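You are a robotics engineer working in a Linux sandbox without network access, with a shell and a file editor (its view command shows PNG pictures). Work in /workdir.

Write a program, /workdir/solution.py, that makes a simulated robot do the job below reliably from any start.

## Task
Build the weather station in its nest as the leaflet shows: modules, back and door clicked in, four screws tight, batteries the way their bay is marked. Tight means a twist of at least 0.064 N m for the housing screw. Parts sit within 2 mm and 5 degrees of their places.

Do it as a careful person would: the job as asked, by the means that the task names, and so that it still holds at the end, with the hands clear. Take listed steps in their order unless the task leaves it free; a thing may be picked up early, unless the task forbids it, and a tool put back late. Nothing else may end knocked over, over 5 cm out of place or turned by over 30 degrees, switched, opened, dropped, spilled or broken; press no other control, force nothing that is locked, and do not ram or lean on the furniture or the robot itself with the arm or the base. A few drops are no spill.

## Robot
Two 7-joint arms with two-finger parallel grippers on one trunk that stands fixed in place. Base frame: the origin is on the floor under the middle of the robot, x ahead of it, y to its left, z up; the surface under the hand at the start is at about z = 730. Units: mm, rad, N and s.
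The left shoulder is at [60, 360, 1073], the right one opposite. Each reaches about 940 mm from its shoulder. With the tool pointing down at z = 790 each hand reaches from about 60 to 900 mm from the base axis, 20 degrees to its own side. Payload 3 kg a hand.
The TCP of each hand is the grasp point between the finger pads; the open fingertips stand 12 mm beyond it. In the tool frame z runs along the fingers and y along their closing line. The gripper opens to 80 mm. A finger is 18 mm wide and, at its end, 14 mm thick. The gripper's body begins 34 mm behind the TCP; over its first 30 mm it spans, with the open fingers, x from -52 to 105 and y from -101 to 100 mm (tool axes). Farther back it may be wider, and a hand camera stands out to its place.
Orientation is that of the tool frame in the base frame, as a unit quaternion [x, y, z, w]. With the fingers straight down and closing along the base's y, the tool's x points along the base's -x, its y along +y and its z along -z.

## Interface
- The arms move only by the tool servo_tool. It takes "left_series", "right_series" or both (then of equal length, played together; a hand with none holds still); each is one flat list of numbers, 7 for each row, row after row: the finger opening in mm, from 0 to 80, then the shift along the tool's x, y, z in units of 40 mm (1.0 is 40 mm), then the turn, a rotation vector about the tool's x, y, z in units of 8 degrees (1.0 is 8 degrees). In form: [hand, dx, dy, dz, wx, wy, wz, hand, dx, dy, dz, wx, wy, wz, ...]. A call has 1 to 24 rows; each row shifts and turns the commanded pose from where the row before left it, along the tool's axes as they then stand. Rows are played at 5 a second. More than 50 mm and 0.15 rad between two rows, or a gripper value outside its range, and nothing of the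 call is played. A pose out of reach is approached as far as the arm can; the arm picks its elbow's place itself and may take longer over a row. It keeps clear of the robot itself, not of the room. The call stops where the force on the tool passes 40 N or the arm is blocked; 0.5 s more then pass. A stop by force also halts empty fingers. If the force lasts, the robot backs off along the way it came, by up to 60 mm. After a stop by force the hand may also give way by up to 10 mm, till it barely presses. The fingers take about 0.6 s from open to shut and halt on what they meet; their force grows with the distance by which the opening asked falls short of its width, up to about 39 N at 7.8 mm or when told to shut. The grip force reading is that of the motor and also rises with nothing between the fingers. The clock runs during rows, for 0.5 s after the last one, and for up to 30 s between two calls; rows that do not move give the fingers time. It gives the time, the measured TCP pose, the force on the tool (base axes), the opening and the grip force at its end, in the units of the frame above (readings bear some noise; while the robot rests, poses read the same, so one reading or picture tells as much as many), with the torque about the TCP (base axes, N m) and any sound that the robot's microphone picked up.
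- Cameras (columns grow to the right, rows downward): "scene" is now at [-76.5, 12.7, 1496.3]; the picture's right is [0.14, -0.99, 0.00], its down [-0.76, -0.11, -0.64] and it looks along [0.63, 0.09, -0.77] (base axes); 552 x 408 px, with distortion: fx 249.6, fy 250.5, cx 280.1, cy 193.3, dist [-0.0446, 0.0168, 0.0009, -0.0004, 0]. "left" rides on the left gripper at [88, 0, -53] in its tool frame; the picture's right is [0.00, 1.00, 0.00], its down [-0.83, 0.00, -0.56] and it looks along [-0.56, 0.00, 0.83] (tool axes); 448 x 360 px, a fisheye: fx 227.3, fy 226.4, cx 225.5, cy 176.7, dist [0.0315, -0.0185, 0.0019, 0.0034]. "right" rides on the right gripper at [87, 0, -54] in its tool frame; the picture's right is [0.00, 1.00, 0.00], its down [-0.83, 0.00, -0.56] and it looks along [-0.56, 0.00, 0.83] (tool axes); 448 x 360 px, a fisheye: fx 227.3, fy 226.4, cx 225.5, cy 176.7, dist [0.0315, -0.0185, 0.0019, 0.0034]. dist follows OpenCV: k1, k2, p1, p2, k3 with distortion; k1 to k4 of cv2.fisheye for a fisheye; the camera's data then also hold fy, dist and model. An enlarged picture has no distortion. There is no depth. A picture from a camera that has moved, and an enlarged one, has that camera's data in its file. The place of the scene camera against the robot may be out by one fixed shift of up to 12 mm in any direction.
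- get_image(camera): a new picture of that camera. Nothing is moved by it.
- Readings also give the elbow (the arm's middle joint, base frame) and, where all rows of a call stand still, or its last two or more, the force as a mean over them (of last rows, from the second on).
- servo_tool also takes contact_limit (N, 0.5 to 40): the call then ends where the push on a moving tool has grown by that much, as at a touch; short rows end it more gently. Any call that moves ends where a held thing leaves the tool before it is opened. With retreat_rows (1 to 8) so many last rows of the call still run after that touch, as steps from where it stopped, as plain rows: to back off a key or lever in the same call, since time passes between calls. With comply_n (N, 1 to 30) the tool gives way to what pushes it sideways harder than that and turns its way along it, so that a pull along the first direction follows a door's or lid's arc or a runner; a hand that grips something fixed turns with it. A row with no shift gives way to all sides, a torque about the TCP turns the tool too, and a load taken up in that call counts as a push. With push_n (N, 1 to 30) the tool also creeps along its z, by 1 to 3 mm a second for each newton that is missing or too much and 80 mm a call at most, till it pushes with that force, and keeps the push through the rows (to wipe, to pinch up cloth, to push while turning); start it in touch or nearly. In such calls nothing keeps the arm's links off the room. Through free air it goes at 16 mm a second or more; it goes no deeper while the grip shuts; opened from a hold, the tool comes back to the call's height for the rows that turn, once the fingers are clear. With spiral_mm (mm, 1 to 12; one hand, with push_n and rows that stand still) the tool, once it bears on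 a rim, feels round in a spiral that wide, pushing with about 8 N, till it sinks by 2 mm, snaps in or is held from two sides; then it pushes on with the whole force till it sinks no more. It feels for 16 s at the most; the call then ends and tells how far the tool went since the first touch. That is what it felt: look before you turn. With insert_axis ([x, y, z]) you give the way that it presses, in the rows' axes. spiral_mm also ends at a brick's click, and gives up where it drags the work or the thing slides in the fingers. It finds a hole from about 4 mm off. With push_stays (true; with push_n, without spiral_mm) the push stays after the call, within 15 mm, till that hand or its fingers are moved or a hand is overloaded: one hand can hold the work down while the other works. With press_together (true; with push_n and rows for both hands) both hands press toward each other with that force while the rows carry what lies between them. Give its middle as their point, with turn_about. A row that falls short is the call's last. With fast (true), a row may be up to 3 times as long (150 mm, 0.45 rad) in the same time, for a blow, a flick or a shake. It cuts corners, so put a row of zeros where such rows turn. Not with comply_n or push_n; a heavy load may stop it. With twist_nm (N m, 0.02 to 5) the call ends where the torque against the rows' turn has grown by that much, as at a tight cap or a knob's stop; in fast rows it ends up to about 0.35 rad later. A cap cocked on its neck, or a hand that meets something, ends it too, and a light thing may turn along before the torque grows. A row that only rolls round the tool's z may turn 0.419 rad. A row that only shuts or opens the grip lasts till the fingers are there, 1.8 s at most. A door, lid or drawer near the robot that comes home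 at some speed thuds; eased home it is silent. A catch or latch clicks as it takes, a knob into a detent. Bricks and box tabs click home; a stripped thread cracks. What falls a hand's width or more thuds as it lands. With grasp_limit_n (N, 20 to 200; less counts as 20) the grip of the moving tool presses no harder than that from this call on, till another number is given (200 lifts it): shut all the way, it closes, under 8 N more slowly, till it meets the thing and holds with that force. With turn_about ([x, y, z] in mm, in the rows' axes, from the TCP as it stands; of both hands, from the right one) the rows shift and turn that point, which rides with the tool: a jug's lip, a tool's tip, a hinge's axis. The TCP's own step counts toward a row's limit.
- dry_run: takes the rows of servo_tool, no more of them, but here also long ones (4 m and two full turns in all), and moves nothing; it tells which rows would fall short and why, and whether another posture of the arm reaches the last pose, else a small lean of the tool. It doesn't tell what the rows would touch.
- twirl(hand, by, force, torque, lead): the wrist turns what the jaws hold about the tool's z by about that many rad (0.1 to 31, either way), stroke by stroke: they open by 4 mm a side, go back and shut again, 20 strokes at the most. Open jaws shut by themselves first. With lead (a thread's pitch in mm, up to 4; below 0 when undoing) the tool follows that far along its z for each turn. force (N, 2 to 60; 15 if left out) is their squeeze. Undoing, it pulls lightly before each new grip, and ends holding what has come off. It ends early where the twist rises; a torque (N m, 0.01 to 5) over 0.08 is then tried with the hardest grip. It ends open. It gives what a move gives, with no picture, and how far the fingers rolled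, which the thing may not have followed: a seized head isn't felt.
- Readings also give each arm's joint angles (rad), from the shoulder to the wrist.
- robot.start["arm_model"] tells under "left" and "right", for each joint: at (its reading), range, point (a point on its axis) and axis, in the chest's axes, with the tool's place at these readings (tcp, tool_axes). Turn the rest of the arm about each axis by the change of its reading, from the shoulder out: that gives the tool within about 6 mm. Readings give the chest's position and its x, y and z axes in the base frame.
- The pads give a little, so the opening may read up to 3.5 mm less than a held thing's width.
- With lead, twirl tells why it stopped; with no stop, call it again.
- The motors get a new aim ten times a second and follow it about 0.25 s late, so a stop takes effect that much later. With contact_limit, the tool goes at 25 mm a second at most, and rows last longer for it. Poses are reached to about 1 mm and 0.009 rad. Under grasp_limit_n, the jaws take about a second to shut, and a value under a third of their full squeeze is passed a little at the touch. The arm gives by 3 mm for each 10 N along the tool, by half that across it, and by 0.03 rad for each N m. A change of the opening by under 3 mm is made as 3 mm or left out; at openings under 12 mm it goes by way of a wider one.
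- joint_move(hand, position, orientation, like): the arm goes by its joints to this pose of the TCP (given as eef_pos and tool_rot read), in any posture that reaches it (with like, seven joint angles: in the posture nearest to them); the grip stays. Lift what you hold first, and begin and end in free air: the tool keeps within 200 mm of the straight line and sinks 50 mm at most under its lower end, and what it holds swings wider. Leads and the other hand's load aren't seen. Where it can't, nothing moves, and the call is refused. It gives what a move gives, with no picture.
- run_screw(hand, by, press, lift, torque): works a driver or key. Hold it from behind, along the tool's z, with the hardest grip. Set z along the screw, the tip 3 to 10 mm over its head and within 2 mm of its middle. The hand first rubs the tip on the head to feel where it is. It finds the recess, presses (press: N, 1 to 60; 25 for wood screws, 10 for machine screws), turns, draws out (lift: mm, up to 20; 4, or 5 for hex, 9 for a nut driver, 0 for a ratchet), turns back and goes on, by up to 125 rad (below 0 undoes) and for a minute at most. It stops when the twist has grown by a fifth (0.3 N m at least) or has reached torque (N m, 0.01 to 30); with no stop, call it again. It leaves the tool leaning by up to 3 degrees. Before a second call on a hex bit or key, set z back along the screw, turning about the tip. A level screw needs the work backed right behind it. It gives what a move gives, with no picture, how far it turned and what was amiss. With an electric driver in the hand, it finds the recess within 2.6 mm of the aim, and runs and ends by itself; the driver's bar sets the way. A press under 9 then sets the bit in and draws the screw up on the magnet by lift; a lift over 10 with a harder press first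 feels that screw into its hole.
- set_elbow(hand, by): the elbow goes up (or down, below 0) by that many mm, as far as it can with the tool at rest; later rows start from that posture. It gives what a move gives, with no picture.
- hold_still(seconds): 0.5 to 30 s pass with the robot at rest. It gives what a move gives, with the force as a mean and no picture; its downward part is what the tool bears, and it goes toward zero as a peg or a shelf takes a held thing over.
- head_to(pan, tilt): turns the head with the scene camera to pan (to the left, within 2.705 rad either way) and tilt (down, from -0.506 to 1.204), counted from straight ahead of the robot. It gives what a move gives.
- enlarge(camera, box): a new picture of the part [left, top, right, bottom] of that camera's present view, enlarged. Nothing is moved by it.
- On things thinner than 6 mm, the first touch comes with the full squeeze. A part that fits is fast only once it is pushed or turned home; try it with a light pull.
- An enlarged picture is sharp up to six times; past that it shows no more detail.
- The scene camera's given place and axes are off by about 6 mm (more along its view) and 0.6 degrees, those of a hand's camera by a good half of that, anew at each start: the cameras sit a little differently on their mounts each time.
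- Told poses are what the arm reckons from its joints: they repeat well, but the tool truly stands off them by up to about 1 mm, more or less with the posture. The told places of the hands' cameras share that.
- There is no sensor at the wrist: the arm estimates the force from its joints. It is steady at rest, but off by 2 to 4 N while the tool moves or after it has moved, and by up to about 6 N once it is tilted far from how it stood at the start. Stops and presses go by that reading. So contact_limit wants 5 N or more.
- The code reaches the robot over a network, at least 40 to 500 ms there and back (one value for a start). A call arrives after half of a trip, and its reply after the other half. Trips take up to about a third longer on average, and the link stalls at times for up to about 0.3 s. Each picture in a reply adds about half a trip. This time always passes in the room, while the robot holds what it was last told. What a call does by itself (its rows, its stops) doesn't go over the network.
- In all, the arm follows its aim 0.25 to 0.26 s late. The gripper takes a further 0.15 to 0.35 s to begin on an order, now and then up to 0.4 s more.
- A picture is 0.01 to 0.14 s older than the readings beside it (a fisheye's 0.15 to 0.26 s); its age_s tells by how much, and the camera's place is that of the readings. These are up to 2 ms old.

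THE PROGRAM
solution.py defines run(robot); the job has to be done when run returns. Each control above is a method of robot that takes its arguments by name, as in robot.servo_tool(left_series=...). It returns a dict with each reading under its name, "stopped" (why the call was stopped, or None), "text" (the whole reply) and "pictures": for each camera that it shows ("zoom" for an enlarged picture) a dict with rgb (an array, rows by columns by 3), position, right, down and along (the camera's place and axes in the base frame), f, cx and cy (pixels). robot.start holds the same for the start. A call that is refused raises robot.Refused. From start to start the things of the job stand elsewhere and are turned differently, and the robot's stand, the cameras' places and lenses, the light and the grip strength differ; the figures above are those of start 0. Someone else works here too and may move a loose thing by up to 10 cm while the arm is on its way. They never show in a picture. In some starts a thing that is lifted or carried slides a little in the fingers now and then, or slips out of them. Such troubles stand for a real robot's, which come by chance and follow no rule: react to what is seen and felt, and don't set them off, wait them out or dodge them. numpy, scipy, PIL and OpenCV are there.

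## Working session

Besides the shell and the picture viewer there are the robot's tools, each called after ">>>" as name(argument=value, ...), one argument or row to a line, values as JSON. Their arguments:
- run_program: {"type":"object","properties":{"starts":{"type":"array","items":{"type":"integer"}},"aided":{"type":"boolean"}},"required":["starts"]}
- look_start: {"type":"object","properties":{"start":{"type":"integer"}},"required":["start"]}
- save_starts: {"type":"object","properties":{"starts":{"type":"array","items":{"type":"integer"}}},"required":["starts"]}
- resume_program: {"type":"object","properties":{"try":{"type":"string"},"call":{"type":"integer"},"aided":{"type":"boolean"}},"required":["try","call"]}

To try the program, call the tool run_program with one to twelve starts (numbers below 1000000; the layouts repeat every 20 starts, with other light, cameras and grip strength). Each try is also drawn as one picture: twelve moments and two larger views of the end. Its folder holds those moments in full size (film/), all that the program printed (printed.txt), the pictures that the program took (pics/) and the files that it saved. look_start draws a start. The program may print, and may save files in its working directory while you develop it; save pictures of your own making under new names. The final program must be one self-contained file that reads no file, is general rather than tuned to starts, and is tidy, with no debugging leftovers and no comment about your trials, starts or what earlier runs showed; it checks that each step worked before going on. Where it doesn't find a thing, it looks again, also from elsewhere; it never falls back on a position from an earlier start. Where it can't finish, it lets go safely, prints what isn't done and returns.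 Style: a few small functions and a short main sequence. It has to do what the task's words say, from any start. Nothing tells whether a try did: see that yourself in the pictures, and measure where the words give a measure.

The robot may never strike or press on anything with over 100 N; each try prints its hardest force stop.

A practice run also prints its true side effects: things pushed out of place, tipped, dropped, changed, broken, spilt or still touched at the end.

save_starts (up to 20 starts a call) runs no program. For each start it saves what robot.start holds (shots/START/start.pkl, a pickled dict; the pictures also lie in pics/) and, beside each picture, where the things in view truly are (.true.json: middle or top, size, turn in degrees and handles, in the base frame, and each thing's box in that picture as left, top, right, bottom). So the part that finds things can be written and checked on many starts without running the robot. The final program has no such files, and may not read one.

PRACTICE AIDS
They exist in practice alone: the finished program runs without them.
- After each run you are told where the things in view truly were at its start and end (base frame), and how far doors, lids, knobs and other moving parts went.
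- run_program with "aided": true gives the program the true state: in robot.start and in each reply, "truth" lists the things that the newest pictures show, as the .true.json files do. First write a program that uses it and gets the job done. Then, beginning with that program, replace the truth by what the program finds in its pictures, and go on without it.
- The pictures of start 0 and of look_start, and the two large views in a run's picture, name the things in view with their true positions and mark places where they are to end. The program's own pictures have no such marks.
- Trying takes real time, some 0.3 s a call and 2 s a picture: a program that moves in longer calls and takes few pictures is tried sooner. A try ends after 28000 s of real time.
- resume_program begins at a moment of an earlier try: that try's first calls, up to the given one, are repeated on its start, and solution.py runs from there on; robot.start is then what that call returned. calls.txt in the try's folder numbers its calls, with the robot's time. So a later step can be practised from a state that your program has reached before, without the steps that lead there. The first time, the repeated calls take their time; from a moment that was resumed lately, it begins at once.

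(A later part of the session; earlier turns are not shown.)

```bash
cd /workdir && cat src/g_*.py
```

```text
# ------------------------------------------------- handling things

@dataclass
class Way:
    """A way to pick a part up; placer is the arm that will then fit it, if it needn't be shifted first."""
    part: Part
    shape: list
    pose: np.ndarray
    grip: Grip
    arm: Arm
    pitch: float
    placer: Arm = None

    @property
    def tool(self):
        tips = self.pose @ self.grip.tips
        corner = 9 * abs(np.sin(np.radians(self.pitch)))
        return at(z=corner) @ hand_at(tips[:3, 3], yaw_of(tips)) @ turn(y=self.pitch) @ at(z=-TIP)

    @property
    def last_grip(self):
        return self.grip if self.grip.role == "fit" else self.part.grips[0]


def placing_tool(arm, part, held, goal):
    """The tool's pose that brings a part held like this to the goal, the easiest way round."""
    turns = (0, 180) if part.spin <= 180 else (0,)
    return min((goal @ turn(z=yaw) @ inv(held) for yaw in turns), key=arm.twist)


def planned_tool(arm, way, goal):
    return placing_tool(arm, way.part, at(z=TIP) @ inv(way.last_grip.tips), goal)


def ways_to_take(cell, part, seen, goal):
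    for grip, spin, arm in itertools.product(part.grips, range(0, 360, part.spin), cell.arms):
        pose = seen.pose @ turn(z=spin)
        upright = -(pose @ grip.tips)[2, 2]
        ways = [Way(part, seen.shape, pose, grip, arm, pitch) for pitch in (0, 10, -10, 20, -20, 30, -30)]
        way = upright > 0.9 and next((way for way in ways if arm.reaches(way.tool)), None)
        if way:
            placer = {"fit": arm, "pass": arm.other}.get(grip.role)
            if placer and not way.pitch and upright > 0.99 and placer.reaches(planned_tool(placer, way, goal)):
                way.placer = placer
            yield way


def effort(way, view, goals):
    """Lower for ways that lead straight to the goals, with room for the fingers and an easy wrist."""
    tool, placer = way.tool, way.placer
    under = [(x, side * (way.grip.opening / 2 + y), TIP) for x in (-9, -4, 0, 4, 9) for side in (-1, 1)
             for y in range(-4, 15, 2)]
    beside_mat = apply(way.pose, corners_of(way.shape))[:, 2].min() < MAT - 4
    crowding = 1 - share_of(view, apply(tool, under), *["wood"] if beside_mat else ["wood", "mat"])
    failures = sum(norm((tool - other)[:3, 3]) < 6 and abs(tool[:3, 1] @ other[:3, 1]) > 0.95
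                   for other in way.arm.cell.blocked)
    cost = 8 * crowding + 3 * failures + abs(way.pitch) / 20 + (way.arm.twist(tool) / 180) ** 4
    if not placer:
        return cost + 2 + way.arm.stretch(tool) / 1000
    ends = [planned_tool(placer, way, goal) for goal in goals]
    return (cost + (placer.twist(ends[0]) / 180) ** 4 + max(map(placer.stretch, [tool, *ends])) / 1000
            + 0.5 * np.mean([not placer.reaches(end) for end in ends]))


def choose(cell, part, goals):
    """Finds a part and a way to bring it to the first goal; if it lies badly, it is laid down elsewhere first."""
    for _ in range(4):
        seen, view = find(cell, part)
        ways = list(ways_to_take(cell, part, seen, goals[0]))
        if not ways:
            raise Lost(f"the {part.name} lies where no hand can take it")
        way = min(ways, key=lambda way: effort(way, view, goals))
        if way.placer and not in_nest(cell, seen.middle):
            return way
        spots = free_spots(cell, part, seen.pose)
        take(way)
        lay_aside(way.arm, spots)
    raise Trouble(f"the {part.name} can't be brought to lie well")


def take(way):
    """Measures the part anew from where the hand will grip it, and lifts it."""
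    arm, part = way.arm, way.part
    arm.grip(way.grip.opening)
    views = close_views(arm, way.shape, way.pose, yaw_of(way.tool))
    way.pose, quality = fit(views, way.shape, way.pose, np.array([3, 3, 2, 1.5, 1.5, 4]))
    if quality < 0.3:
        raise Trouble(f"the {part.name} is no longer where it was")
    arm.travel(arm.over(way.tool))
    arm.cell.blocked.append(way.tool)
    if arm.lower(way.tool, np.ptp(apply(way.pose, corners_of(part.shape))[:, 2]) + 10) > way.grip.slack:
        raise Trouble(f"the fingers have no room at the {part.name}")
    arm.close_on(part, way.grip, way.pose)
    arm.cell.blocked.pop()
    arm.cell.first_taken.setdefault(part.name, way)
    arm.rise()
    arm.check_load()


def free_spots(cell, part, pose=None):
    """Spots of bare mat, each with the room that there is round it."""
    cell.park()
    view = cell.head.look(apply(cell.station, [(x, y, -7) for x in (-190, 150) for y in (-420, 420)]), 60)
    if pose is not None:
        view.hide(part.shape, pose)
    radius = extent(part.shape)[1] + 35
    near = np.array([(x, y, 0) for x, y in itertools.product(np.linspace(-radius, radius, 41), repeat=2)
                     if np.hypot(x, y) < radius])
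    spots = [apply(cell.station, (x, y, -7)) for x in range(-150, 101, 25) for y in range(-375, 376, 25)]
    return [(spot, share_of(view, spot + near, "mat")) for spot in spots]


def set_down(arm, spots):
    """Lays the load on the freest spot that both hands reach."""
    def tool_at(spot):
        tool = hand_at(spot, arm.easy_yaw(at(*spot))) @ turn(y=np.clip(-rotvec(arm.load.slip)[1], -18, 18))
        return at(z=arm.overhang(tool)) @ tool

    def cost(choice):
        stretch = max(hand.stretch(tool_at(choice[0])) for hand in arm.cell.arms)
        return -choice[1] + max(stretch - 600, 0) / 10000 + (stretch > 690)

    lay(arm, tool_at(min(spots, key=cost)[0]))


def lay(arm, tool):
    """Lowers the load till it lies, about where the tool has this pose, and lets go."""
    arm.travel(arm.over(tool))
    arm.lower(at(z=-2) @ tool, 14)
    let_go(arm)
    arm.rise()


def let_go(arm):
    arm.cell.last_seen[arm.load.part.name] = Sighting(arm.load.part.shape, arm.pose @ arm.load.pose)
    arm.release()


def hand_over(giver, grip):
    """The part is held upright between the arms: one hand has it from its own side, the other from above."""
    taker, part = giver.other, giver.load.part
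    level_arm, level_grip = (taker, grip) if grip.role == "pass" else (giver, giver.load.grip)
    meeting = at(450, 0, 930 - level_grip.tips[2, 3]) @ turn(z=90 - 90 * level_arm.side)
    giver.travel(meeting @ inv(giver.load.pose))
    giver.move(meeting @ inv(giver.load.pose))
    pose = giver.pose @ giver.load.pose
    tool = pose @ grip.tips @ at(z=-TIP)
    taker.grip(grip.opening)
    taker.travel(tool @ at(z=-60))
    try:
        if taker.lower(tool, 20, -tool[:3, 2]) > grip.slack:
            raise Trouble(f"the fingers have no room at the {part.name}")
        taker.close_on(part, grip, pose)
        giver.release()
    finally:
        empty = giver if taker.load else taker
        empty.go(empty.pose @ at(x=8))
        empty.go(empty.pose @ at(z=-60))
        empty.park()


def fetch(way):
    take(way)
    if way.placer is not way.arm:
        hand_over(way.arm, way.last_grip)


def put_back(arm):
    """Lays the load down where it lay at first."""
    way = arm.cell.first_taken[arm.load.part.name]
    arm.check_load()
    if arm.load.grip.role != way.grip.role:
        hand_over(arm, way.grip)
        arm = arm.other
    lay(arm, way.pose @ inv(arm.load.pose))


def lay_aside(arm, spots=None):
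    """Long things go back where they came from, small ones onto a free spot."""
    if is_long(arm.load.part.shape) and arm.cell.first_taken[arm.load.part.name].placer:
        put_back(arm)
    else:
        set_down(arm, spots or free_spots(arm.cell, arm.load.part))


def bring_over(arm, goal):
    """Carries the load over its goal; gives the tool's pose that puts it there.

    The load is checked askew, so that the edges of the housing aren't taken for its own."""
    part = arm.load.part
    tool = placing_tool(arm, part, arm.load.pose, goal)
    arm.travel(arm.over(min((tool @ turn(z=yaw) for yaw in (-15, 15)), key=arm.twist)))
    arm.check_load()
    slip = arm.load.slip
    if abs(slip[0, 3]) > 5 or abs(slip[2, 3]) > 3 or norm(rotvec(slip)) > 7:
        raise Trouble(f"the {part.name} has slid in the fingers")
    tool = placing_tool(arm, part, arm.load.pose, goal)
    arm.go(arm.over(tool))
    return tool


def insert(arm, goal):
    """Lowers the load into its seat and lets go; where it is held up, it is lifted and aimed anew."""
    part = arm.load.part
    for aside in [(0, 0)] * 3 + disc(0.7)[::6]:
        if arm.lower(at(*aside, part.stop - 1.5) @ bring_over(arm, goal), 16) - 1.5 < part.slack:
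            return arm.release()
    raise Trouble(f"the {part.name} does not go in")


def click_home(arm, tips):
    """Presses a part home with the shut fingers."""
    tool = min((tips @ turn(z=yaw) @ at(z=-TIP) for yaw in (0, 180)), key=arm.twist)
    arm.rise()
    arm.grip(0)
    arm.travel(arm.over(tool))
    arm.lower(tool, 12)
    arm.press()


def thread(arm, goal):
    """Turns a screw in with the fingers till it sits."""
    for _ in range(6):
        arm.lower(hand_at(goal[:3, 3] + (12.8 + TIP) * UP, yaw_of(arm.pose)), 2)
        if arm.cell.call("twirl", hand=arm.name, by=16, force=20, torque=0.04, lead=0.7)["stopped"]:
            break
    arm.jaws = arm.width


def offset_from_seat(arm, part, goal, yaw):
    """How far the part is seen to lie from its goal, in mm; it must be there, and lie square."""
    arm.rise()
    arm.grip(50)
    shape = SCREW_HEAD if part is screw else part.shape
    pose, quality = fit(close_views(arm, shape, goal, yaw), shape, goal, np.array([2, 2, 1.5, 1, 1, 2]))
    if quality < 0.25 or norm(rotvec(inv(goal) @ pose)) > 4:
        raise Trouble(f"the {part.name} is not in its seat")
    return middle_of(shape, pose) - middle_of(shape, goal)
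```

```bash
cd /workdir && cat src/h_*.py; cat build.py; cat dev/shim.py; cat dev/lg.sh dev/ims.py dev/ed.py dev/k.py
```

```text
# ------------------------------------------------- the job

def free_hands(cell):
    """Lifts the hands from the work, and lays down whatever they hold."""
    for arm in cell.arms:
        if arm.load and not arm.holds():
            let_go(arm)
        arm.rise()
    for arm in cell.arms:
        if arm.load:
            lay_aside(arm)


def persist(cell, step, *arguments):
    """Does a step, and begins it anew when something goes wrong."""
    for _ in range(8):
        try:
            free_hands(cell)
            return step(cell, *arguments)
        except Trouble as trouble:
            print(f"Trying again: {trouble}.")
    raise Lost("it went wrong again and again")


def mount(cell, seat):
    part, goal = seat.part, cell.station @ seat.base.pose @ seat.pose
    way = choose(cell, part, [goal])
    arm, yaw = way.placer, yaw_of(planned_tool(way.placer, way, goal))
    goal = locate(arm, seat, yaw)
    fetch(way)
    clicks = cell.clicks
    insert(arm, goal)
    cell.last_seen[part.name] = Sighting(part.shape, goal, score=part is not screw)
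    if part is screw:
        thread(arm, goal)
    if seat.press is not None and cell.clicks == clicks:
        click_home(arm, goal @ inv(seat.pose) @ seat.press)
    offset = offset_from_seat(arm, part, goal, yaw)
    if norm(offset[:2]) > 2.5 or offset[2] > (6 if part is screw else 1.8) or (seat.press is not None and cell.clicks == clicks):
        raise Trouble(f"the {part.name} is not home")
    cell.seated.append((part, seat.base.pose @ seat.pose))
    del cell.last_seen[part.name]


def tighten(cell, loose):
    """Tightens the loose screws that one hand reaches, and lays the driver back where it lay."""
    def over(seat):
        return cell.station @ seat.base.pose @ seat.pose @ at(z=16 + 5)

    way = choose(cell, driver, [over(seat) for seat in loose])
    arm = way.placer
    fetch(way)
    for seat in [seat for seat in loose if arm.reaches(planned_tool(arm, way, over(seat)))]:
        for _ in range(4):
            locate(arm, seat, yaw_of(planned_tool(arm, way, over(seat))))
            arm.lower(bring_over(arm, over(seat)), 3)
            stopped = cell.call("run_screw", hand=arm.name, by=10, press=10, lift=4, torque=0.08)["stopped"]
            arm.rise()
            if "twist" in str(stopped):
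                loose[:] = [other for other in loose if other is not seat]
                break
    put_back(arm)


def battery_seats(cell):
    """Reads the bay's marks: the plus end of each cell goes where its picture is copper."""
    bay = cell.station @ IN_BACK.pose @ at(0, BAY_Y, 7)
    arm = min(cell.arms, key=lambda arm: arm.stretch(bay @ DOWN))
    hover(arm, bay[:3, 3], -90 * arm.side, 40, at(x=-75))
    view = arm.look(bay[:3, 3], 40)
    seats = []
    for x in BAY_X:
        ends = [apply(bay, [(x + dx, end * y, 0) for dx in range(-4, 5) for y in range(8, 20)]) for end in (-1, 1)]
        copper = [np.nanmean(view.sample(view.project(end)[None])[..., 2]) for end in ends]
        if not abs(copper[0] - copper[1]) > 0.1:
            raise Trouble("the marks in the bay can't be read")
        pose = at(x, BAY_Y, 14.5) @ turn(z=180 * np.argmax(copper)) @ turn(x=90)
        seats.append(Seat(battery, IN_BACK, pose, hand_at((x - 2 * np.sign(x), BAY_Y, 21.5), 0)))
    return seats


def find_station(cell):
    persist(cell, get_bearings)


def fit_housing(cell):
    for seat in HOUSING_SEATS:
        persist(cell, mount, seat)


def fit_screws(cell):
    for seat in SCREW_SEATS:
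        persist(cell, mount, seat)
    loose = list(SCREW_SEATS)
    for _ in range(3):
        if loose:
            persist(cell, tighten, loose)
    if loose:
        raise Lost(f"{len(loose)} screws are not tight")


def fit_batteries(cell):
    for seat in persist(cell, battery_seats) + [DOOR_SEAT]:
        persist(cell, mount, seat)


def run(robot):
    cell = Cell(robot)
    stages = [("finding the station", find_station), ("the inner parts and the back", fit_housing),
              ("the screws", fit_screws), ("the batteries and the door", fit_batteries)]
    try:
        while stages:
            stages[0][1](cell)
            stages.pop(0)
        print("The weather station is built.")
    except (Trouble, Lost, robot.Refused) as reason:
        print(f"Stopped, because {reason}. Not done: {'; '.join(name for name, _ in stages)}.")
    try:
        free_hands(cell)
        cell.park()
    except (Trouble, robot.Refused) as reason:
        print(f"The hands are not parked, because {reason}.")
"""build.py [dev [key=value ...]]"""
import glob, sys
text = "\n\n".join(open(f).read().rstrip("\n") + "\n" for f in sorted(glob.glob("/workdir/src/*.py")))
if len(sys.argv) > 1:
    o = dict(SKIP=0, STOP=99, KEEP=0, STATE=None, FROM=None, EXTRA=None)
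    o.update(a.split("=", 1) for a in sys.argv[2:])
    if o["FROM"]:
        line = [l for l in open(f"/workdir/runs/{o['FROM']}/log.txt") if f" MOUNT {o['SKIP']} " in l][0]
        o["STATE"] = line.split(" state ")[1].strip(); print("resume at call", line.split()[0])
    text += "\n" + "".join(f"{k} = {o[k]}\n" for k in ("SKIP", "STOP", "KEEP", "STATE")) + open("/workdir/dev/shim.py").read()
    if o["EXTRA"]: text += open(o["EXTRA"]).read()
open("/workdir/solution.py", "w").write(text)
compile(text, "solution.py", "exec"); print(len(text.splitlines()), "lines")


# ================= development shim (not part of the final program) =================
import time as _time, pickle as _pickle, traceback as _tb
np.set_printoptions(precision=1, suppress=True, linewidth=200)
_S = dict(n=0, t=0.0, truth=[], log=None, cell=None, k=0)
_NAMES = {id(v): k for k, v in globals().items() if k in
          'FRONT NEST GLASS BACKLIGHT SPEAKER BOARD PRESSURE RADIO KEYS BACK SCREW BATTERY DOOR DRIVER RACKED SCREW_HEAD'.split()}
_TRUE = dict(FRONT='front housing', NEST='front housing', GLASS='display glass', BACKLIGHT='backlight panel', SPEAKER='speaker', BOARD='main board', PRESSURE='pressure module',
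             RADIO='radio module', KEYS='key block', BACK='back housing', SCREW='housing screw', BATTERY='copper battery', DOOR='battery door', DRIVER='screwdriver', RACKED='housing screw', SCREW_HEAD='housing screw')
def _log(*a):
    if _S['log'] is None: _S['log'] = open('log.txt', 'w')
    _S['log'].write('#%d %.0fs ' % (_S['n'], _S['t']) + ' '.join(str(x) for x in a) + '\n'); _S['log'].flush()
def _ps(T):
    l, y = lean_and_yaw(T); return '%s lean%s yaw%.1f' % (T[:3, 3], l[:2], y)
def _ts(T):
    l, y = lean_and_yaw(T @ DOWN); return '%s lean%s yaw%.0f' % (T[:3, 3], l[:2], y)
class _Robot:
    def __init__(s, r): s.r, s.Refused, s.start = r, r.Refused, r.start
    def __getattr__(s, name):
        def f(**k):
            _S['n'] += 1
            rep = getattr(s.r, name)(**k)
            _S['t'] = rep.get('time', _S['t'])
            if rep.get('truth') and rep.get('pictures'): _S['truth'] = rep['truth']
            extra = [l for l in rep['text'].split('\n') if not l.startswith(('left_', 'right_', 'time', 'chest', 'head'))]
            if name not in ('enlarge', 'get_image') and (name != 'servo_tool' or 'push_n' in k or any('joints allow' not in l and 'stops so far' not in l for l in extra)):
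                h = k.get('hand') or ('left' if 'left_series' in k else 'right')
                _log('   ', name, h, k.get('push_n', ''), rep.get(h + '_eef_pos'), 'F', rep.get(h + '_contact_force'), ' | '.join(l for l in extra if 'joints allow' not in l)[:300])
            return rep
        return f
def _rgb(view):
    L, a, b = np.moveaxis(np.nan_to_num(view.image, nan=-1), -1, 0); rg = L + b / 3
    return np.clip((np.exp(np.dstack([rg - b, rg - a / 2, rg + a / 2])) - .1) * 255, 0, 255).astype(np.uint8)
def _overlay(views, shape, pose, tag):
    ims = []
    for view in views:
        im = (255 * (_rgb(view) / 255.) ** .7).astype(np.uint8)
        for u in view.project(apply(pose, outline_points(view,shape,pose,4*view.grain_at(apply(pose,corners_of(shape))))[0])): cv2.circle(im, tuple(np.int32(u * 16)), 8, (0, 0, 255), -1, cv2.LINE_AA, 4)
        for u in find_edges(view, shape, pose, .8).found: cv2.circle(im, tuple(np.int32(u * 16)), 6, (0, 255, 0), -1, cv2.LINE_AA, 4)
        ims.append(cv2.resize(im, (int(im.shape[1] * 448 / im.shape[0]), 448)))
    cv2.imwrite('f%04d_%s.jpg' % (_S['n'], tag), np.hstack(ims), [cv2.IMWRITE_JPEG_QUALITY, 85])
def _truth(name, point):
    c = [t for t in _S['truth'] if _TRUE[name] in t['name'] and 'rest' not in t['name']]
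    if not c: return ''
    t = min(c, key=lambda t: norm(np.array(t['centre']) - point))
    return 'TRUE d=%s yaw%s tilt%s' % (point - t['centre'], t['yaw'], t['tilt'])
def _wrap(name, post, owner=None):
    old = getattr(owner, name) if owner else globals()[name]
    def new(*a, **k):
        r = old(*a, **k)
        try: post(r, *a, **k)
        except Exception: _log('shim error', _tb.format_exc()[-300:])
        return r
    if owner: setattr(owner, name, new)
    else: globals()[name] = new
import sys as _sys
def _keep(who, name, views, guess, r, more=None):
    with open('keep.pkl', 'ab') as f: _pickle.dump(dict(n=_S['n'], k=_S['k'], who=who, name=name, views=[dict(v.info, camera=v.camera) for v in views], guess=guess, result=r, more=more, truth=_S['truth']), f)
def _looked(v, cam, points, margin): v.info = dict(n=_S['n'], cam=cam.name, tool=cam.shift @ cam.carrier(), corr=cam.correction, shift=cam.shift, mount=cam.mount, w=_S['cell'].reply.get(cam.name + '_opening'))
_wrap('look', _looked, Camera)
_wrap('call', lambda r, cell, *a, **k: _S.update(cell=cell), Cell)
def _fit(r, views, shape, guess, freedom, *a, **k):
    who = _sys._getframe(2).f_code.co_name; name = _NAMES[id(shape)]
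    if who == 'sightings': return
    if who == 'identify': _S['views'] = views; _log('      try q%.2f' % r[1], _ps(r[0])); return
    m = middle_of(shape, r[0]); d = m - middle_of(shape, guess)
    if who == 'check_load':
        _log('  fit', who, name, 'q%.2f' % r[1], 'moved', d, rotvec(r[0] @ inv(guess)))
    else: _log('  fit', who, name, 'q%.2f' % r[1], 'moved', d, rotvec(r[0] @ inv(guess)), _ps(r[0]), _truth(name, m))
    _overlay(views, shape, r[0], who + '_' + name)
    _keep(who, name, views, guess, r, freedom)
_wrap('fit', _fit)
def _ident(r, arm, guess, eye):
    name = _NAMES[id(r.shape)]; _keep('identify', name, _S['views'], guess.pose, (r.pose, r.score), eye)
    _log('  identify', arm.name, name, 's%.2f q%.2f' % (guess.score, r.score), _ps(r.pose), _truth(name, r.middle)); _overlay(_S['views'], r.shape, r.pose, 'identify_' + name)
_wrap('identify', _ident)
def _matches(r, cell, view, part, spot, reach):
    r = likeliest(r, 4); _keep('matches', _NAMES[id(part.shape)], [view], spot, [(m.score, m.pose) for m in r])
    s = ' '.join('%.2f%s' % (m.score, m.middle[:2].round()) for m in r)
    if _sys._getframe(2).f_code.co_name == 'find': _log('  hand matches', s)
    elif r and r[0].score > .15: _log('     head matches', s)
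_wrap('sightings', _matches)
def _cal(r, nest, st):
    _log('calibrate', r[0][:3, 3], rotvec(r[0]).round(2).tolist(), _ps(r[1]), _truth('NEST', apply(r[1], (0, 0, 16))))
_wrap('feel_level', lambda r, *a: _log('level', r))
_wrap('calibrate', _cal)
_wrap('lower', lambda r, arm, goal, start, up=UP: _log('  lower', arm.name, 'left %.1f' % r, 'err', (arm.pose - goal)[:3, 3], rotvec(arm.pose @ inv(goal)), _ts(arm.pose), 'F', arm.cell.reply[arm.name + '_contact_force']), Arm)
_wrap('travel', lambda r, arm, goal: abs(arm.cell.reply[arm.name + '_joint angles'][2]) > .9 and _log('  POSTURE', arm.name, _ts(arm.pose), arm.cell.reply[arm.name + '_joint angles'], arm.cell.reply[arm.name + '_elbow']), Arm)
_wrap('close_on', lambda r, arm, part, grip, pose: _log('  gripped', arm.name, part.name, grip.role, 'w', arm.width, 'slip', arm.load.slip[:3, 3], rotvec(arm.load.slip)), Arm)
_wrap('check_load', lambda r, arm: _log('    slip', arm.load.slip[:3, 3], rotvec(arm.load.slip), 'w', arm.width, _truth(_NAMES[id(arm.load.part.shape)], middle_of(arm.load.part.shape, arm.pose @ arm.load.pose))), Arm)
_take, _mount, _Cell, _run, _persist = take, mount, Cell, run, persist
def take(way):
    _log(' TAKE', way.part.name, way.grip.role, way.arm.name, 'pitch', way.pitch, 'placer', way.placer and way.placer.name, 'twist %.0f stretch %.0f' % (way.arm.twist(way.tool), way.arm.stretch(way.tool)))
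    return _take(way)
def mount(cell, seat):
    k = _S['k']
    if k < SKIP:
        cell.seated.append((seat.part, seat.base.pose @ seat.pose)); _S['k'] += 1; return
    if k >= STOP: raise Lost('dev stop')
    _log('MOUNT', k, seat.part.name, 'state', repr([T.round(6).tolist() for T in [cell.station] + [T for c in (cell.head, cell.arms[0].camera, cell.arms[1].camera) for T in (c.shift, c.correction, c.mount)]]))
    _mount(cell, seat); _S['k'] += 1
_print = print
def print(*a):
    _log('PRINT', *a); _print('#%d k%d' % (_S['n'], _S['k']), *a)
if STATE:
    def get_bearings(cell):
        cell.station, *R = map(np.array, STATE)
        for k, c in enumerate((cell.head, cell.arms[0].camera, cell.arms[1].camera)): c.shift, c.correction, c.mount = R[3 * k:3 * k + 3]
def run(robot):
    t = _time.time()
    try: _run(_Robot(robot))
    except Exception: print(_tb.format_exc()[-900:])
    print('real %.0f s, cpu %.0f s, sim %.0f s' % (_time.time() - t, _time.process_time(), _S['t']))
#!/bin/bash
# lg.sh RUN FROM TO : log lines between two call numbers
grep -v "try q\|head matches" /workdir/runs/$1/log.txt | sed 's/ state .*//' | awk -v a=${2:-0} -v b=${3:-99999} '{n=substr($1,2)+0; if(n>=a&&n<=b)print}' | cut -c1-${4:-200}
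import cv2,sys,glob,numpy as np
run=sys.argv[1]; I=[]
for p in sys.argv[2:]:
    if p.startswith('s='): sc=float(p[2:]); continue
    for f in sorted(glob.glob(f'/workdir/runs/{run}/'+(p if '.' in p else f'f{int(p):04d}_*.jpg'))): I.append(cv2.imread(f)); print(f.split('/')[-1])
W=1792; rows=[[]]
for i in I:
    if sum(j.shape[1] for j in rows[-1])+i.shape[1]>W and rows[-1]: rows.append([])
    rows[-1].append(i)
R=[]
for r in rows:
    h=max(i.shape[0] for i in r); R.append(np.hstack([np.pad(i,((0,h-i.shape[0]),(0,0),(0,0))) for i in r]))
w=max(i.shape[1] for i in R); im=np.vstack([np.pad(i,((0,0),(0,w-i.shape[1]),(0,0))) for i in R])
sc=globals().get('sc',.75); cv2.imwrite('/workdir/dev/m.png',cv2.resize(im,None,fx=sc,fy=sc,interpolation=cv2.INTER_AREA))
def sub(f,a,b,n=1):
    f='/workdir/'+f; s=open(f).read(); assert s.count(a)>=1,(f,a); open(f,'w').write(s.replace(a,b) if n==0 else s.replace(a,b,n))
def between(f,a,b,new):
    f='/workdir/'+f; s=open(f).read(); i=s.index(a); j=s.index(b,i+1) if b else len(s); open(f,'w').write(s[:i]+new+s[j:])
from scipy.optimize import least_squares
import sys,glob,pickle,json,os
for _f in sorted(glob.glob('/workdir/src/[a-h]_*.py')): exec(compile(open(_f).read(),_f,'exec'))
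np.set_printoptions(precision=2,suppress=True,linewidth=190)
def records(run):
    R=[]
    with open(f'/workdir/runs/{run}/keep.pkl','rb') as f:
        while True:
            try: R.append(pickle.load(f))
            except Exception: break
    calls=[int(l.split()[0]) for l in open(f'/workdir/runs/{run}/calls.txt') if 'enlarge' in l]
    pics=sorted(glob.glob(f'/workdir/runs/{run}/pics/*_zoom.png'),key=lambda p:int(os.path.basename(p).split('_')[0]))
    m=dict(zip(calls,pics))
    for r in R:
        r['run']=run
        for v in r['views']: v['file']=m.get(v['n'])
    return R
import functools
@functools.lru_cache(None)
def gain_of(run,cam):
    rgb=cv2.imread(sorted(glob.glob(f'{run}/pics/*_{cam}.png'),key=lambda p:int(os.path.basename(p).split('_')[0]))[-1])[...,::-1]
    return COLOURS['mat']/np.median(np.vstack([rgb[likeness(tones(rgb),'mat')>.5],COLOURS['mat']]),axis=0)
def load(v,hide=True,corr=None):
    j=json.load(open(v['file'][:-3]+'json')); rgb=cv2.imread(v['file'])[...,::-1]
    rgb=rgb*gain_of(v['file'].split('/pics/')[0],v['cam'])
    view=View(tones(rgb),v['camera'] if corr is None else camera_of(j)@corr,j['f'],(j['cx'],j['cy']))
    view.told=v.get('shift',np.eye(4))@camera_of(j); view.tool=v['tool']; view.info=v
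    if hide and v['cam']!='scene':
        c=view.camera; view.camera=view.told@(v['corr'] if corr is None else corr); view.hide(fingers(v['w']),v['tool']); view.camera=c
    return view
def rgb_of(view):
    L,a,b=np.moveaxis(np.nan_to_num(view.image,nan=-1),-1,0); rg=L+b/3
    return np.clip((np.exp(np.dstack([rg-b,rg-a/2,rg+a/2]))-.1)*255,0,255).astype(np.uint8)
def overlay(view,shape=None,pose=None,reach=.8,size=448,gamma=.7,text=''):
    im=(255*(rgb_of(view)/255.)**gamma).astype(np.uint8); k=size/im.shape[0]; im=cv2.resize(im,None,fx=k,fy=k,interpolation=cv2.INTER_CUBIC)
    if shape is not None:
        pts=outline_points(view,shape,pose,4*view.grain_at(apply(pose,corners_of(shape))))[0]
        for u in view.project(apply(pose,pts)): cv2.circle(im,tuple(np.int32(((u+.5)*k-.5)*16)),10,(0,0,255),-1,cv2.LINE_AA,4)
        if reach:
            for u in find_edges(view,shape,pose,reach).found: cv2.circle(im,tuple(np.int32(((u+.5)*k-.5)*16)),8,(0,255,0),-1,cv2.LINE_AA,4)
    cv2.putText(im,text,(3,14),0,.45,(0,0,0),3); cv2.putText(im,text,(3,14),0,.45,(255,255,255),1)
    return im
def sheet(ims,cols,out='/workdir/dev/m.png'):
    h=max(i.shape[0] for i in ims); w=max(i.shape[1] for i in ims)
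    ims=[np.pad(i,((0,h-i.shape[0]),(0,w-i.shape[1]),(0,0))) for i in ims]
    ims+= [ims[0]*0]*(-len(ims)%cols)
    cv2.imwrite(out,np.vstack([np.hstack(ims[i:i+cols]) for i in range(0,len(ims),cols)]))
def mk(e,D=np.eye(4),hide=True):
    p=e['pic']; v=View(tones(p['rgb']),camera_of(p)@D,p['f'],(p['cx'],p['cy']))
    if hide: v.hide(fingers(e['w']),e['pose'])
    return v
```

```bash
cd /workdir && ls runs | tail -20 && ls dev && ls shots | head -30 && nproc && free -g | head -2
```

```text
050_start105
050_start106
050_start108
050_start110
050_start111
050_start117
051_start200
051_start201
051_start202
051_start204
051_start208
051_start213
052_start203
052_start205
052_start207
052_start209
052_start210
052_start211
052_start217
052_start219
arm.py
b1.pkl
b1.py
b2.py
b3.pkl
b3.py
b4.py
b5.py
c1.py
c2.py
cal.pkl
calib.py
data.py
ed.py
gather.py
gather2.py
ims.py
k.py
lay.py
lg.sh
lib0.py
m.png
m1.png
m2.png
mech_lib.py
mont.py
o1.py
ortho.py
p1.py
p2.py
refine.py
reg.pkl
reg.py
reg0.py
s0.py
s1.pkl
s1.py
s2.py
s3.py
s4.py
s5.py
s5_BACK.pkl
s5_BACKLIGHT.pkl
s5_BATTERY.pkl
s5_BOARD.pkl
s5_DOOR.pkl
s5_DRIVER.pkl
s5_GLASS.pkl
s5_KEYS.pkl
s5_PRESSURE.pkl
s5_RADIO.pkl
s5_SCREW.pkl
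s5_SPEAKER.pkl
s6.py
s7.py
s8.py
shim.py
show.py
t.py
v.py
x1.py
0
1
10
11
12
13
14
15
16
17
18
19
2
3
4
5
6
7
8
9
2
               total        used        free      shared  buff/cache   available
Mem:               3           0           3           0           0           3
```

View /workdir/start0/pics/000_scene.png

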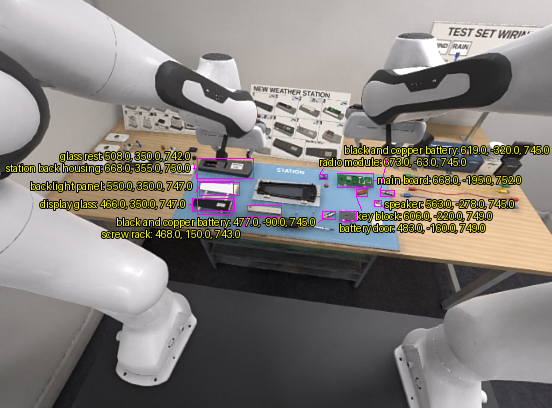

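```bash
cd /workdir && grep -n "MOUNT" runs/052_start210/log.txt | sed 's/ state .*//' ; dev/lg.sh 052_start210 700 900 230 | grep -v POSTURE | head -90
```

```text
10:#82 112s MOUNT 0 display glass
26:#150 183s MOUNT 1 backlight
47:#218 253s MOUNT 2 speaker
66:#283 320s MOUNT 3 main board
82:#354 398s MOUNT 4 key block
100:#411 457s MOUNT 5 radio module
110:#447 499s MOUNT 5 radio module
141:#544 623s MOUNT 6 pressure module
161:#611 704s MOUNT 7 back
182:#699 805s MOUNT 8 screw
215:#785 1138s MOUNT 9 screw
277:#866 1365s MOUNT 10 screw
392:#1035 1584s MOUNT 10 screw
433:#1116 2043s MOUNT 11 screw
#712 821s   hand matches 0.41[ 528. -196.] 0.37[ 540. -103.] 0.32[517. -17.] 0.24[525. -63.]
#716 826s   identify right SCREW s0.41 q0.78 [ 525.4 -202.6  739. ] lean[-74.4  30. ] yaw158.0 TRUE d=[ 0.3  0.7 -0.7] yaw-169.0 tilt80
#721 837s   fit locate BACK q0.95 moved [ 0.2 -0.2  0.3] [-0.1  0.   0.3] [618.2 -74.1 756.3] lean[-0.1 -0. ] yaw0.2 TRUE d=[ 0.2 -0.   0.3] yaw-90.0 tilt0
#721 837s  TAKE screw pass right pitch 0 placer left twist 5 stretch 419
#728 850s   fit take SCREW q0.55 moved [-0.6  0.   0.7] [-0.3  0.1 -1.1] [ 524.6 -202.5  739.7] lean[-74.1  31.5] yaw156.9 TRUE d=[-0.3  0.7  0.1] yaw-169.0 tilt80
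#736 858s   lower right left 0.2 err [ 0.2 -0.   0.2] [0.3 0.  0.2] [ 524.1 -204.4  750.4] lean[0.3 0. ] yaw67 F [-1.2, 0.0, 1.7]
#737 859s   gripped right screw pass w 1.6 slip [0.1 0.  0.2] [-0.   0.7  0. ]
#739 860s   fit check_load SCREW q0.00 moved [0. 0. 0.] [ 0. -0.  0.]
#739 860s     slip [0.1 0.  0.2] [-0.   0.7  0. ] w 1.6 TRUE d=[ 0.2  0.1 -0.1] yaw-170.0 tilt79
#750 878s   lower left left 0.5 err [-0.   0.1  0.5] [0. 0. 0.] [450.4   0.4 956.7] lean[0.2 0. ] yaw-90 F [-1.9, 2.0, 2.2]
#751 879s   gripped left screw fit w 6.2 slip [-0.1  0.   0.5] [0.  0.1 0. ]
#757 890s   fit check_load SCREW q0.48 moved [0.1 0.2 0. ] [-0.1  0.9 -0. ]
#757 890s     slip [-0.   0.2  0.5] [-0.1  1.  -0. ] w 6.2 TRUE d=[0.1 0.7 0.7] yaw-122.0 tilt2
#765 898s   lower left left 1.9 err [-0.1 -0.3  2. ] [ 0.   0.  -0.2] [ 590.2 -170.2  797.2] lean[-1.1  0.1] yaw-90 F [-0.2, 1.8, 3.5]
#768 902s   lower left left 0.0 err [ 0.7 -0.4  0. ] [ 0.   0.2 -0. ] [ 591.2 -170.6  793.2] lean[-0.   0.2] yaw-90 F [-0.9, 1.1, 4.1]
#769 973s     twirl left  [590.5, -170.4, 792.4] F [-0.2, 1.7, 1.6] fingers rolled: 13.073 | strokes: 9
#771 975s   lower left left 0.5 err [-0.  -0.3  0.5] [-0.1 -0.3  0.1] [ 590.5 -170.5  793.7] lean[-0.1 -0.3] yaw-137 F [0.5, 1.8, 0.3]
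#772 1042s     twirl left  [589.7, -170.8, 792.4] F [0.4, 1.3, 1.5] fingers rolled: 12.95 | strokes: 8
#774 1044s   lower left left 0.6 err [-0.4 -0.3  0.6] [-0. -0. -0.] [ 590.1 -170.5  793.8] lean[0. 0.] yaw120 F [-0.5, 1.1, 1.3]
#775 1109s     twirl left  [590.0, -170.7, 792.6] F [0.8, 0.5, 0.8] fingers rolled: 8.552 | strokes: 9
#777 1111s   lower left left -0.3 err [-0.1  0.1 -0.3] [ 0.2 -0.3 -0. ] [ 590.4 -170.1  792.9] lean[ 0.2 -0.3] yaw-130 F [-1.2, 1.0, 1.5]
#778 1128s     twirl left  [590.2, -171.2, 792.3] F [-1.8, 1.2, 1.3] fingers rolled: 1.449 | strokes: 3 | stopped: the twist at the wrist rose to the torque asked for
#785 1138s   fit offset_from_seat SCREW_HEAD q0.55 moved [-0.6 -0.3 -0.3] [ 0.  -0.  -0.1] [ 590.  -170.4  768.1] lean[-0.1 -0. ] yaw0.1 TRUE d=[-0.  -0.4  6. ] yaw-87.0 tilt0
#785 1138s MOUNT 9 screw
#799 1156s   hand matches 0.41[ 538. -103.] 0.37[516. -18.] 0.26[523. -64.] 0.18[505. -23.]
#803 1161s   identify right SCREW s0.41 q0.62 [ 533.4 -109.1  737.7] lean[-60.4  51.4] yaw139.6 TRUE d=[-0.5 -0.1 -1.8] yaw-71.0 tilt80
#808 1172s   fit locate BACK q0.98 moved [ 0.2  0.  -0.3] [-0.1  0.  -0.3] [618.4 -74.1 756. ] lean[-0.2  0. ] yaw-0.1 TRUE d=[ 0.4 -0.   0. ] yaw-90.0 tilt0
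#808 1172s  TAKE screw pass right pitch 0 placer left twist 23 stretch 461
#815 1186s   fit take SCREW q0.54 moved [ 0.6 -0.1  2.3] [-0.1  0.1 -1.2] [ 533.9 -109.2  740. ] lean[-59.4  52.7] yaw138.4 TRUE d=[ 0.1 -0.3  0.5] yaw-71.0 tilt80
#823 1194s   lower right left 0.0 err [-0.8  0.1  0. ] [ 0.  -0.1 -0.1] [ 531.8 -110.5  750.4] lean[ 0.  -0.1] yaw48 F [-1.5, -0.7, 2.0]
#824 1195s   gripped right screw pass w 1.6 slip [-0.2  0.   0. ] [-0.  -0.4  0. ]
#826 1196s   fit check_load SCREW q0.00 moved [0. 0. 0.] [ 0. -0.  0.]
#826 1196s     slip [-0.2  0.   0. ] [-0.  -0.4  0. ] w 1.6 TRUE d=[-0.7 -2.3  1. ] yaw-46.0 tilt85
#837 1215s   lower left left 0.4 err [0.1 0.5 0.4] [-0.3  0.1  0.3] [450.9   0.3 956.4] lean[-0.3  0.2] yaw-89 F [-0.6, 1.1, 1.5]
#838 1216s   gripped left screw fit w 5.9 slip [-0.3  0.   0.4] [0.  0.3 0. ]
#844 1227s   fit check_load SCREW q0.40 moved [-0.2  0.1 -0.8] [-0.  -3.3  0. ]
#844 1227s     slip [-0.3  0.1 -0.4] [-0.  -3.1  0. ] w 5.9 TRUE d=[-0.  -1.6 -0.7] yaw-36.0 tilt6
#852 1237s   lower left left 4.8 err [-0.3  0.   3.3] [-0.2  0.   0.3] [ 645.7 -170.3  797.6] lean[2.7 0.1] yaw-90 F [-0.2, 1.4, 2.8]
#855 1241s   lower left left -0.2 err [-0.4 -0.1 -0.2] [ 0.2  0.  -0.2] [ 645.7 -170.2  792.9] lean[0.2 0. ] yaw-90 F [-1.9, 0.5, 2.1]
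#856 1307s     twirl left  [645.3, -170.7, 792.6] F [-0.7, 1.2, 0.8] fingers rolled: 15.202 | strokes: 8
#858 1308s   lower left left -0.5 err [ 0.3  0.5 -0.5] [-0.  -0.3  0. ] [ 646.4 -169.6  792.6] lean[-0.  -0.3] yaw119 F [-1.1, 1.7, 1.8]
#859 1354s     twirl left  [644.9, -170.8, 792.4] F [-1.6, 1.9, 2.9] fingers rolled: 4.189 | strokes: 7 | stopped: the arm has no room for the strokes
#866 1365s   fit offset_from_seat SCREW_HEAD q0.57 moved [-1.  -0.2  1.9] [-0.1  0.1  0.2] [ 645.2 -170.4  770.3] lean[-0.3  0.1] yaw0.0 TRUE d=[ 0.2 -0.3  6.2] yaw-118.0 tilt0
#866 1365s MOUNT 10 screw
#880 1384s   hand matches 0.26[517. -16.] 0.20[521.  52.] 0.16[506. -10.] 0.15[549. 151.]
#884 1388s   identify left RACKED s0.26 q0.67 [518.  -19.7 742.6] lean[-12.3  -0.3] yaw20.6 TRUE d=[-0.  -0.3  3.8] yaw-90.0 tilt0
#886 1394s  TAKE screw fit right pitch 0 placer None twist 1 stretch 494
#891 1401s   fit take RACKED q0.68 moved [-0.8  0.  -1. ] [ 0.3 -0.1  0.1] [517.3 -19.6 741.6] lean[-12.   -0.4] yaw-9.3 TRUE d=[-0.8 -0.3  2.9] yaw-90.0 tilt0
```

```bash
cd /workdir && for r in runs/05[012]_*; do echo "== $r $(tail -1 $r/log.txt | cut -c1-60)"; grep PRINT $r/log.txt | sed 's/PRINT //; s/Trying again: //' | awk '{k=$0; sub(/^#[0-9]+ [0-9]+s /,"",k); if(!(k in c)){o[++n]=k; f[k]=$1}; c[k]++} END{for(i=1;i<=n;i++) if (o[i] !~ /^real/) printf "   %s x%d %s\n", f[o[i]], c[o[i]], substr(o[i],1,110)}'; done 2>/dev/null | cut -c1-140 | grep -v "dev stop"
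```

```text
== runs/050_start100 #179 215s PRINT real 221 s, cpu 4 s, sim 215 s
== runs/050_start101 #179 267s PRINT real 260 s, cpu 4 s, sim 267 s
== runs/050_start102 #179 211s PRINT real 228 s, cpu 4 s, sim 211 s
== runs/050_start104 #179 241s PRINT real 243 s, cpu 4 s, sim 241 s
== runs/050_start105 #180 247s PRINT real 249 s, cpu 4 s, sim 247 s
== runs/050_start106 #179 274s PRINT real 265 s, cpu 4 s, sim 274 s
== runs/050_start108 #179 252s PRINT real 264 s, cpu 4 s, sim 252 s
== runs/050_start110 #179 270s PRINT real 254 s, cpu 4 s, sim 270 s
== runs/050_start111 #179 211s PRINT real 233 s, cpu 4 s, sim 211 s
== runs/050_start117 #179 220s PRINT real 241 s, cpu 4 s, sim 220 s
== runs/051_start200 #851 1127s PRINT real 1236 s, cpu 97 s, sim 1127 s
   #658 x7 the station is not where it was.
   #738 x1 the left hand was stopped: stopped in row 6 (left hand): the force on the tool passed its limit at 131 N (the 
   #850 x1 Stopped, because it went wrong again and again. Not done: the inner parts and the back; the screws; the batter
== runs/051_start201 #830 1051s PRINT real 1094 s, cpu 66 s, sim 1051 s
   #507 x1 the fingers have no room at the pressure module.
   #703 x8 the station is not where it was.
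   #829 x1 Stopped, because it went wrong again and again. Not done: the inner parts and the back; the screws; the batter
== runs/051_start202 #943 1230s PRINT real 1281 s, cpu 96 s, sim 1230 s
   #554 x2 the right hand was stopped: stopped in row 2 (right hand): the force on the tool passed its limit at 40 N (the
   #776 x8 the station is not where it was.
   #942 x1 Stopped, because it went wrong again and again. Not done: the inner parts and the back; the screws; the batter
== runs/051_start204 #495 625s PRINT real 632 s, cpu 36 s, sim 625 s
   #439 x2 the left hand fell short of its aim.
   #450 x1 the left hand was stopped: stopped in row 13 (left hand): the held thing left the tool; the commanded pose is 
   #494 x1 Stopped, because no radio module is to be found. Not done: the inner parts and the back; the screws; the batte
== runs/051_start208 #952 1489s PRINT real 1443 s, cpu 84 s, sim 1489 s
   #581 x1 the fingers have no room at the pressure module.
   #610 x1 the right hand fell short of its aim.
   #784 x8 the station is not where it was.
   #951 x1 Stopped, because it went wrong again and again. Not done: the inner parts and the back; the screws; the batter
== runs/051_start213 #518 659s PRINT real 668 s, cpu 42 s, sim 659 s
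   #448 x1 the right hand was stopped: stopped in row 4 (right hand): the held thing left the tool; the commanded pose is
   #517 x1 Stopped, because no radio module is to be found. Not done: the inner parts and the back; the screws; the batte
== runs/052_start203 #1077 1686s PRINT real 1676 s, cpu 95 s, sim 1686 s
   #786 x1 the screw is not home.
   #882 x1 the screw does not go in.
   #956 x1 the screw has slid in the fingers.
   #959 x1 the right hand was stopped: stopped in row 14 (right hand): the held thing left the tool; the commanded pose i
   #1007 x4 the fingers have no room at the screw.
   #1075 x1 Stopped, because it went wrong again and again. Not done: the screws; the batteries and the door.
== runs/052_start205 #727 1130s PRINT real 903 s, cpu 53 s, sim 1130 s
   #370 x1 the key block is no longer where it was.
   #543 x8 the fingers have no room at the pressure module.
   #725 x1 Stopped, because it went wrong again and again. Not done: the inner parts and the back; the screws; the batter
== runs/052_start207 #1165 2026s PRINT real 1732 s, cpu 97 s, sim 2026 s
   #750 x13 the fingers have no room at the screw.
   #1163 x1 Stopped, because it went wrong again and again. Not done: the screws; the batteries and the door.
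== runs/052_start209 #1125 1984s PRINT real 2046 s, cpu 103 s, sim 1984 s
   #653 x9 the fingers have no room at the screw.
   #1123 x1 Stopped, because it went wrong again and again. Not done: the screws; the batteries and the door.
== runs/052_start210 #2076 6465s PRINT real 7763 s, cpu 122 s, sim 6465 s
   #446 x1 the fingers have no room at the radio module.
   #1022 x1 the screw does not go in.
   #1367 x1 the screwdriver has slid in the fingers.
   #2075 x1 Stopped, because 3 screws are not tight. Not done: the screws; the batteries and the door.
== runs/052_start211 #351 536s PRINT real 399 s, cpu 10 s, sim 536 s
   #48 x8 it is not to be seen.
   #350 x1 Stopped, because it went wrong again and again. Not done: finding the station; the inner parts and the back; t
== runs/052_start217 #370 537s PRINT real 412 s, cpu 22 s, sim 537 s
   #130 x1 the left hand was stopped: stopped in row 6 (left hand): the held thing left the tool; the commanded pose is n
   #164 x7 the fingers have no room at the display glass.
   #368 x1 Stopped, because it went wrong again and again. Not done: the inner parts and the back; the screws; the batter
== runs/052_start219 #2735 8405s PRINT real 10009 s, cpu 164 s, sim 8405 s
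   #386 x1 the key block has slid in the fingers.
   #730 x1 the screw is no longer where it was.
   #826 x3 the fingers have no room at the screw.
   #1055 x1 the left hand was stopped: stopped in row 2 (left hand): the held thing left the tool; the commanded pose is n
   #1448 x5 the screwdriver has slid in the fingers.
   #1512 x1 the right hand was stopped: stopped in row 4 (right hand): the held thing left the tool; the commanded pose is
   #2734 x1 Stopped, because 2 screws are not tight. Not done: the screws; the batteries and the door.
```

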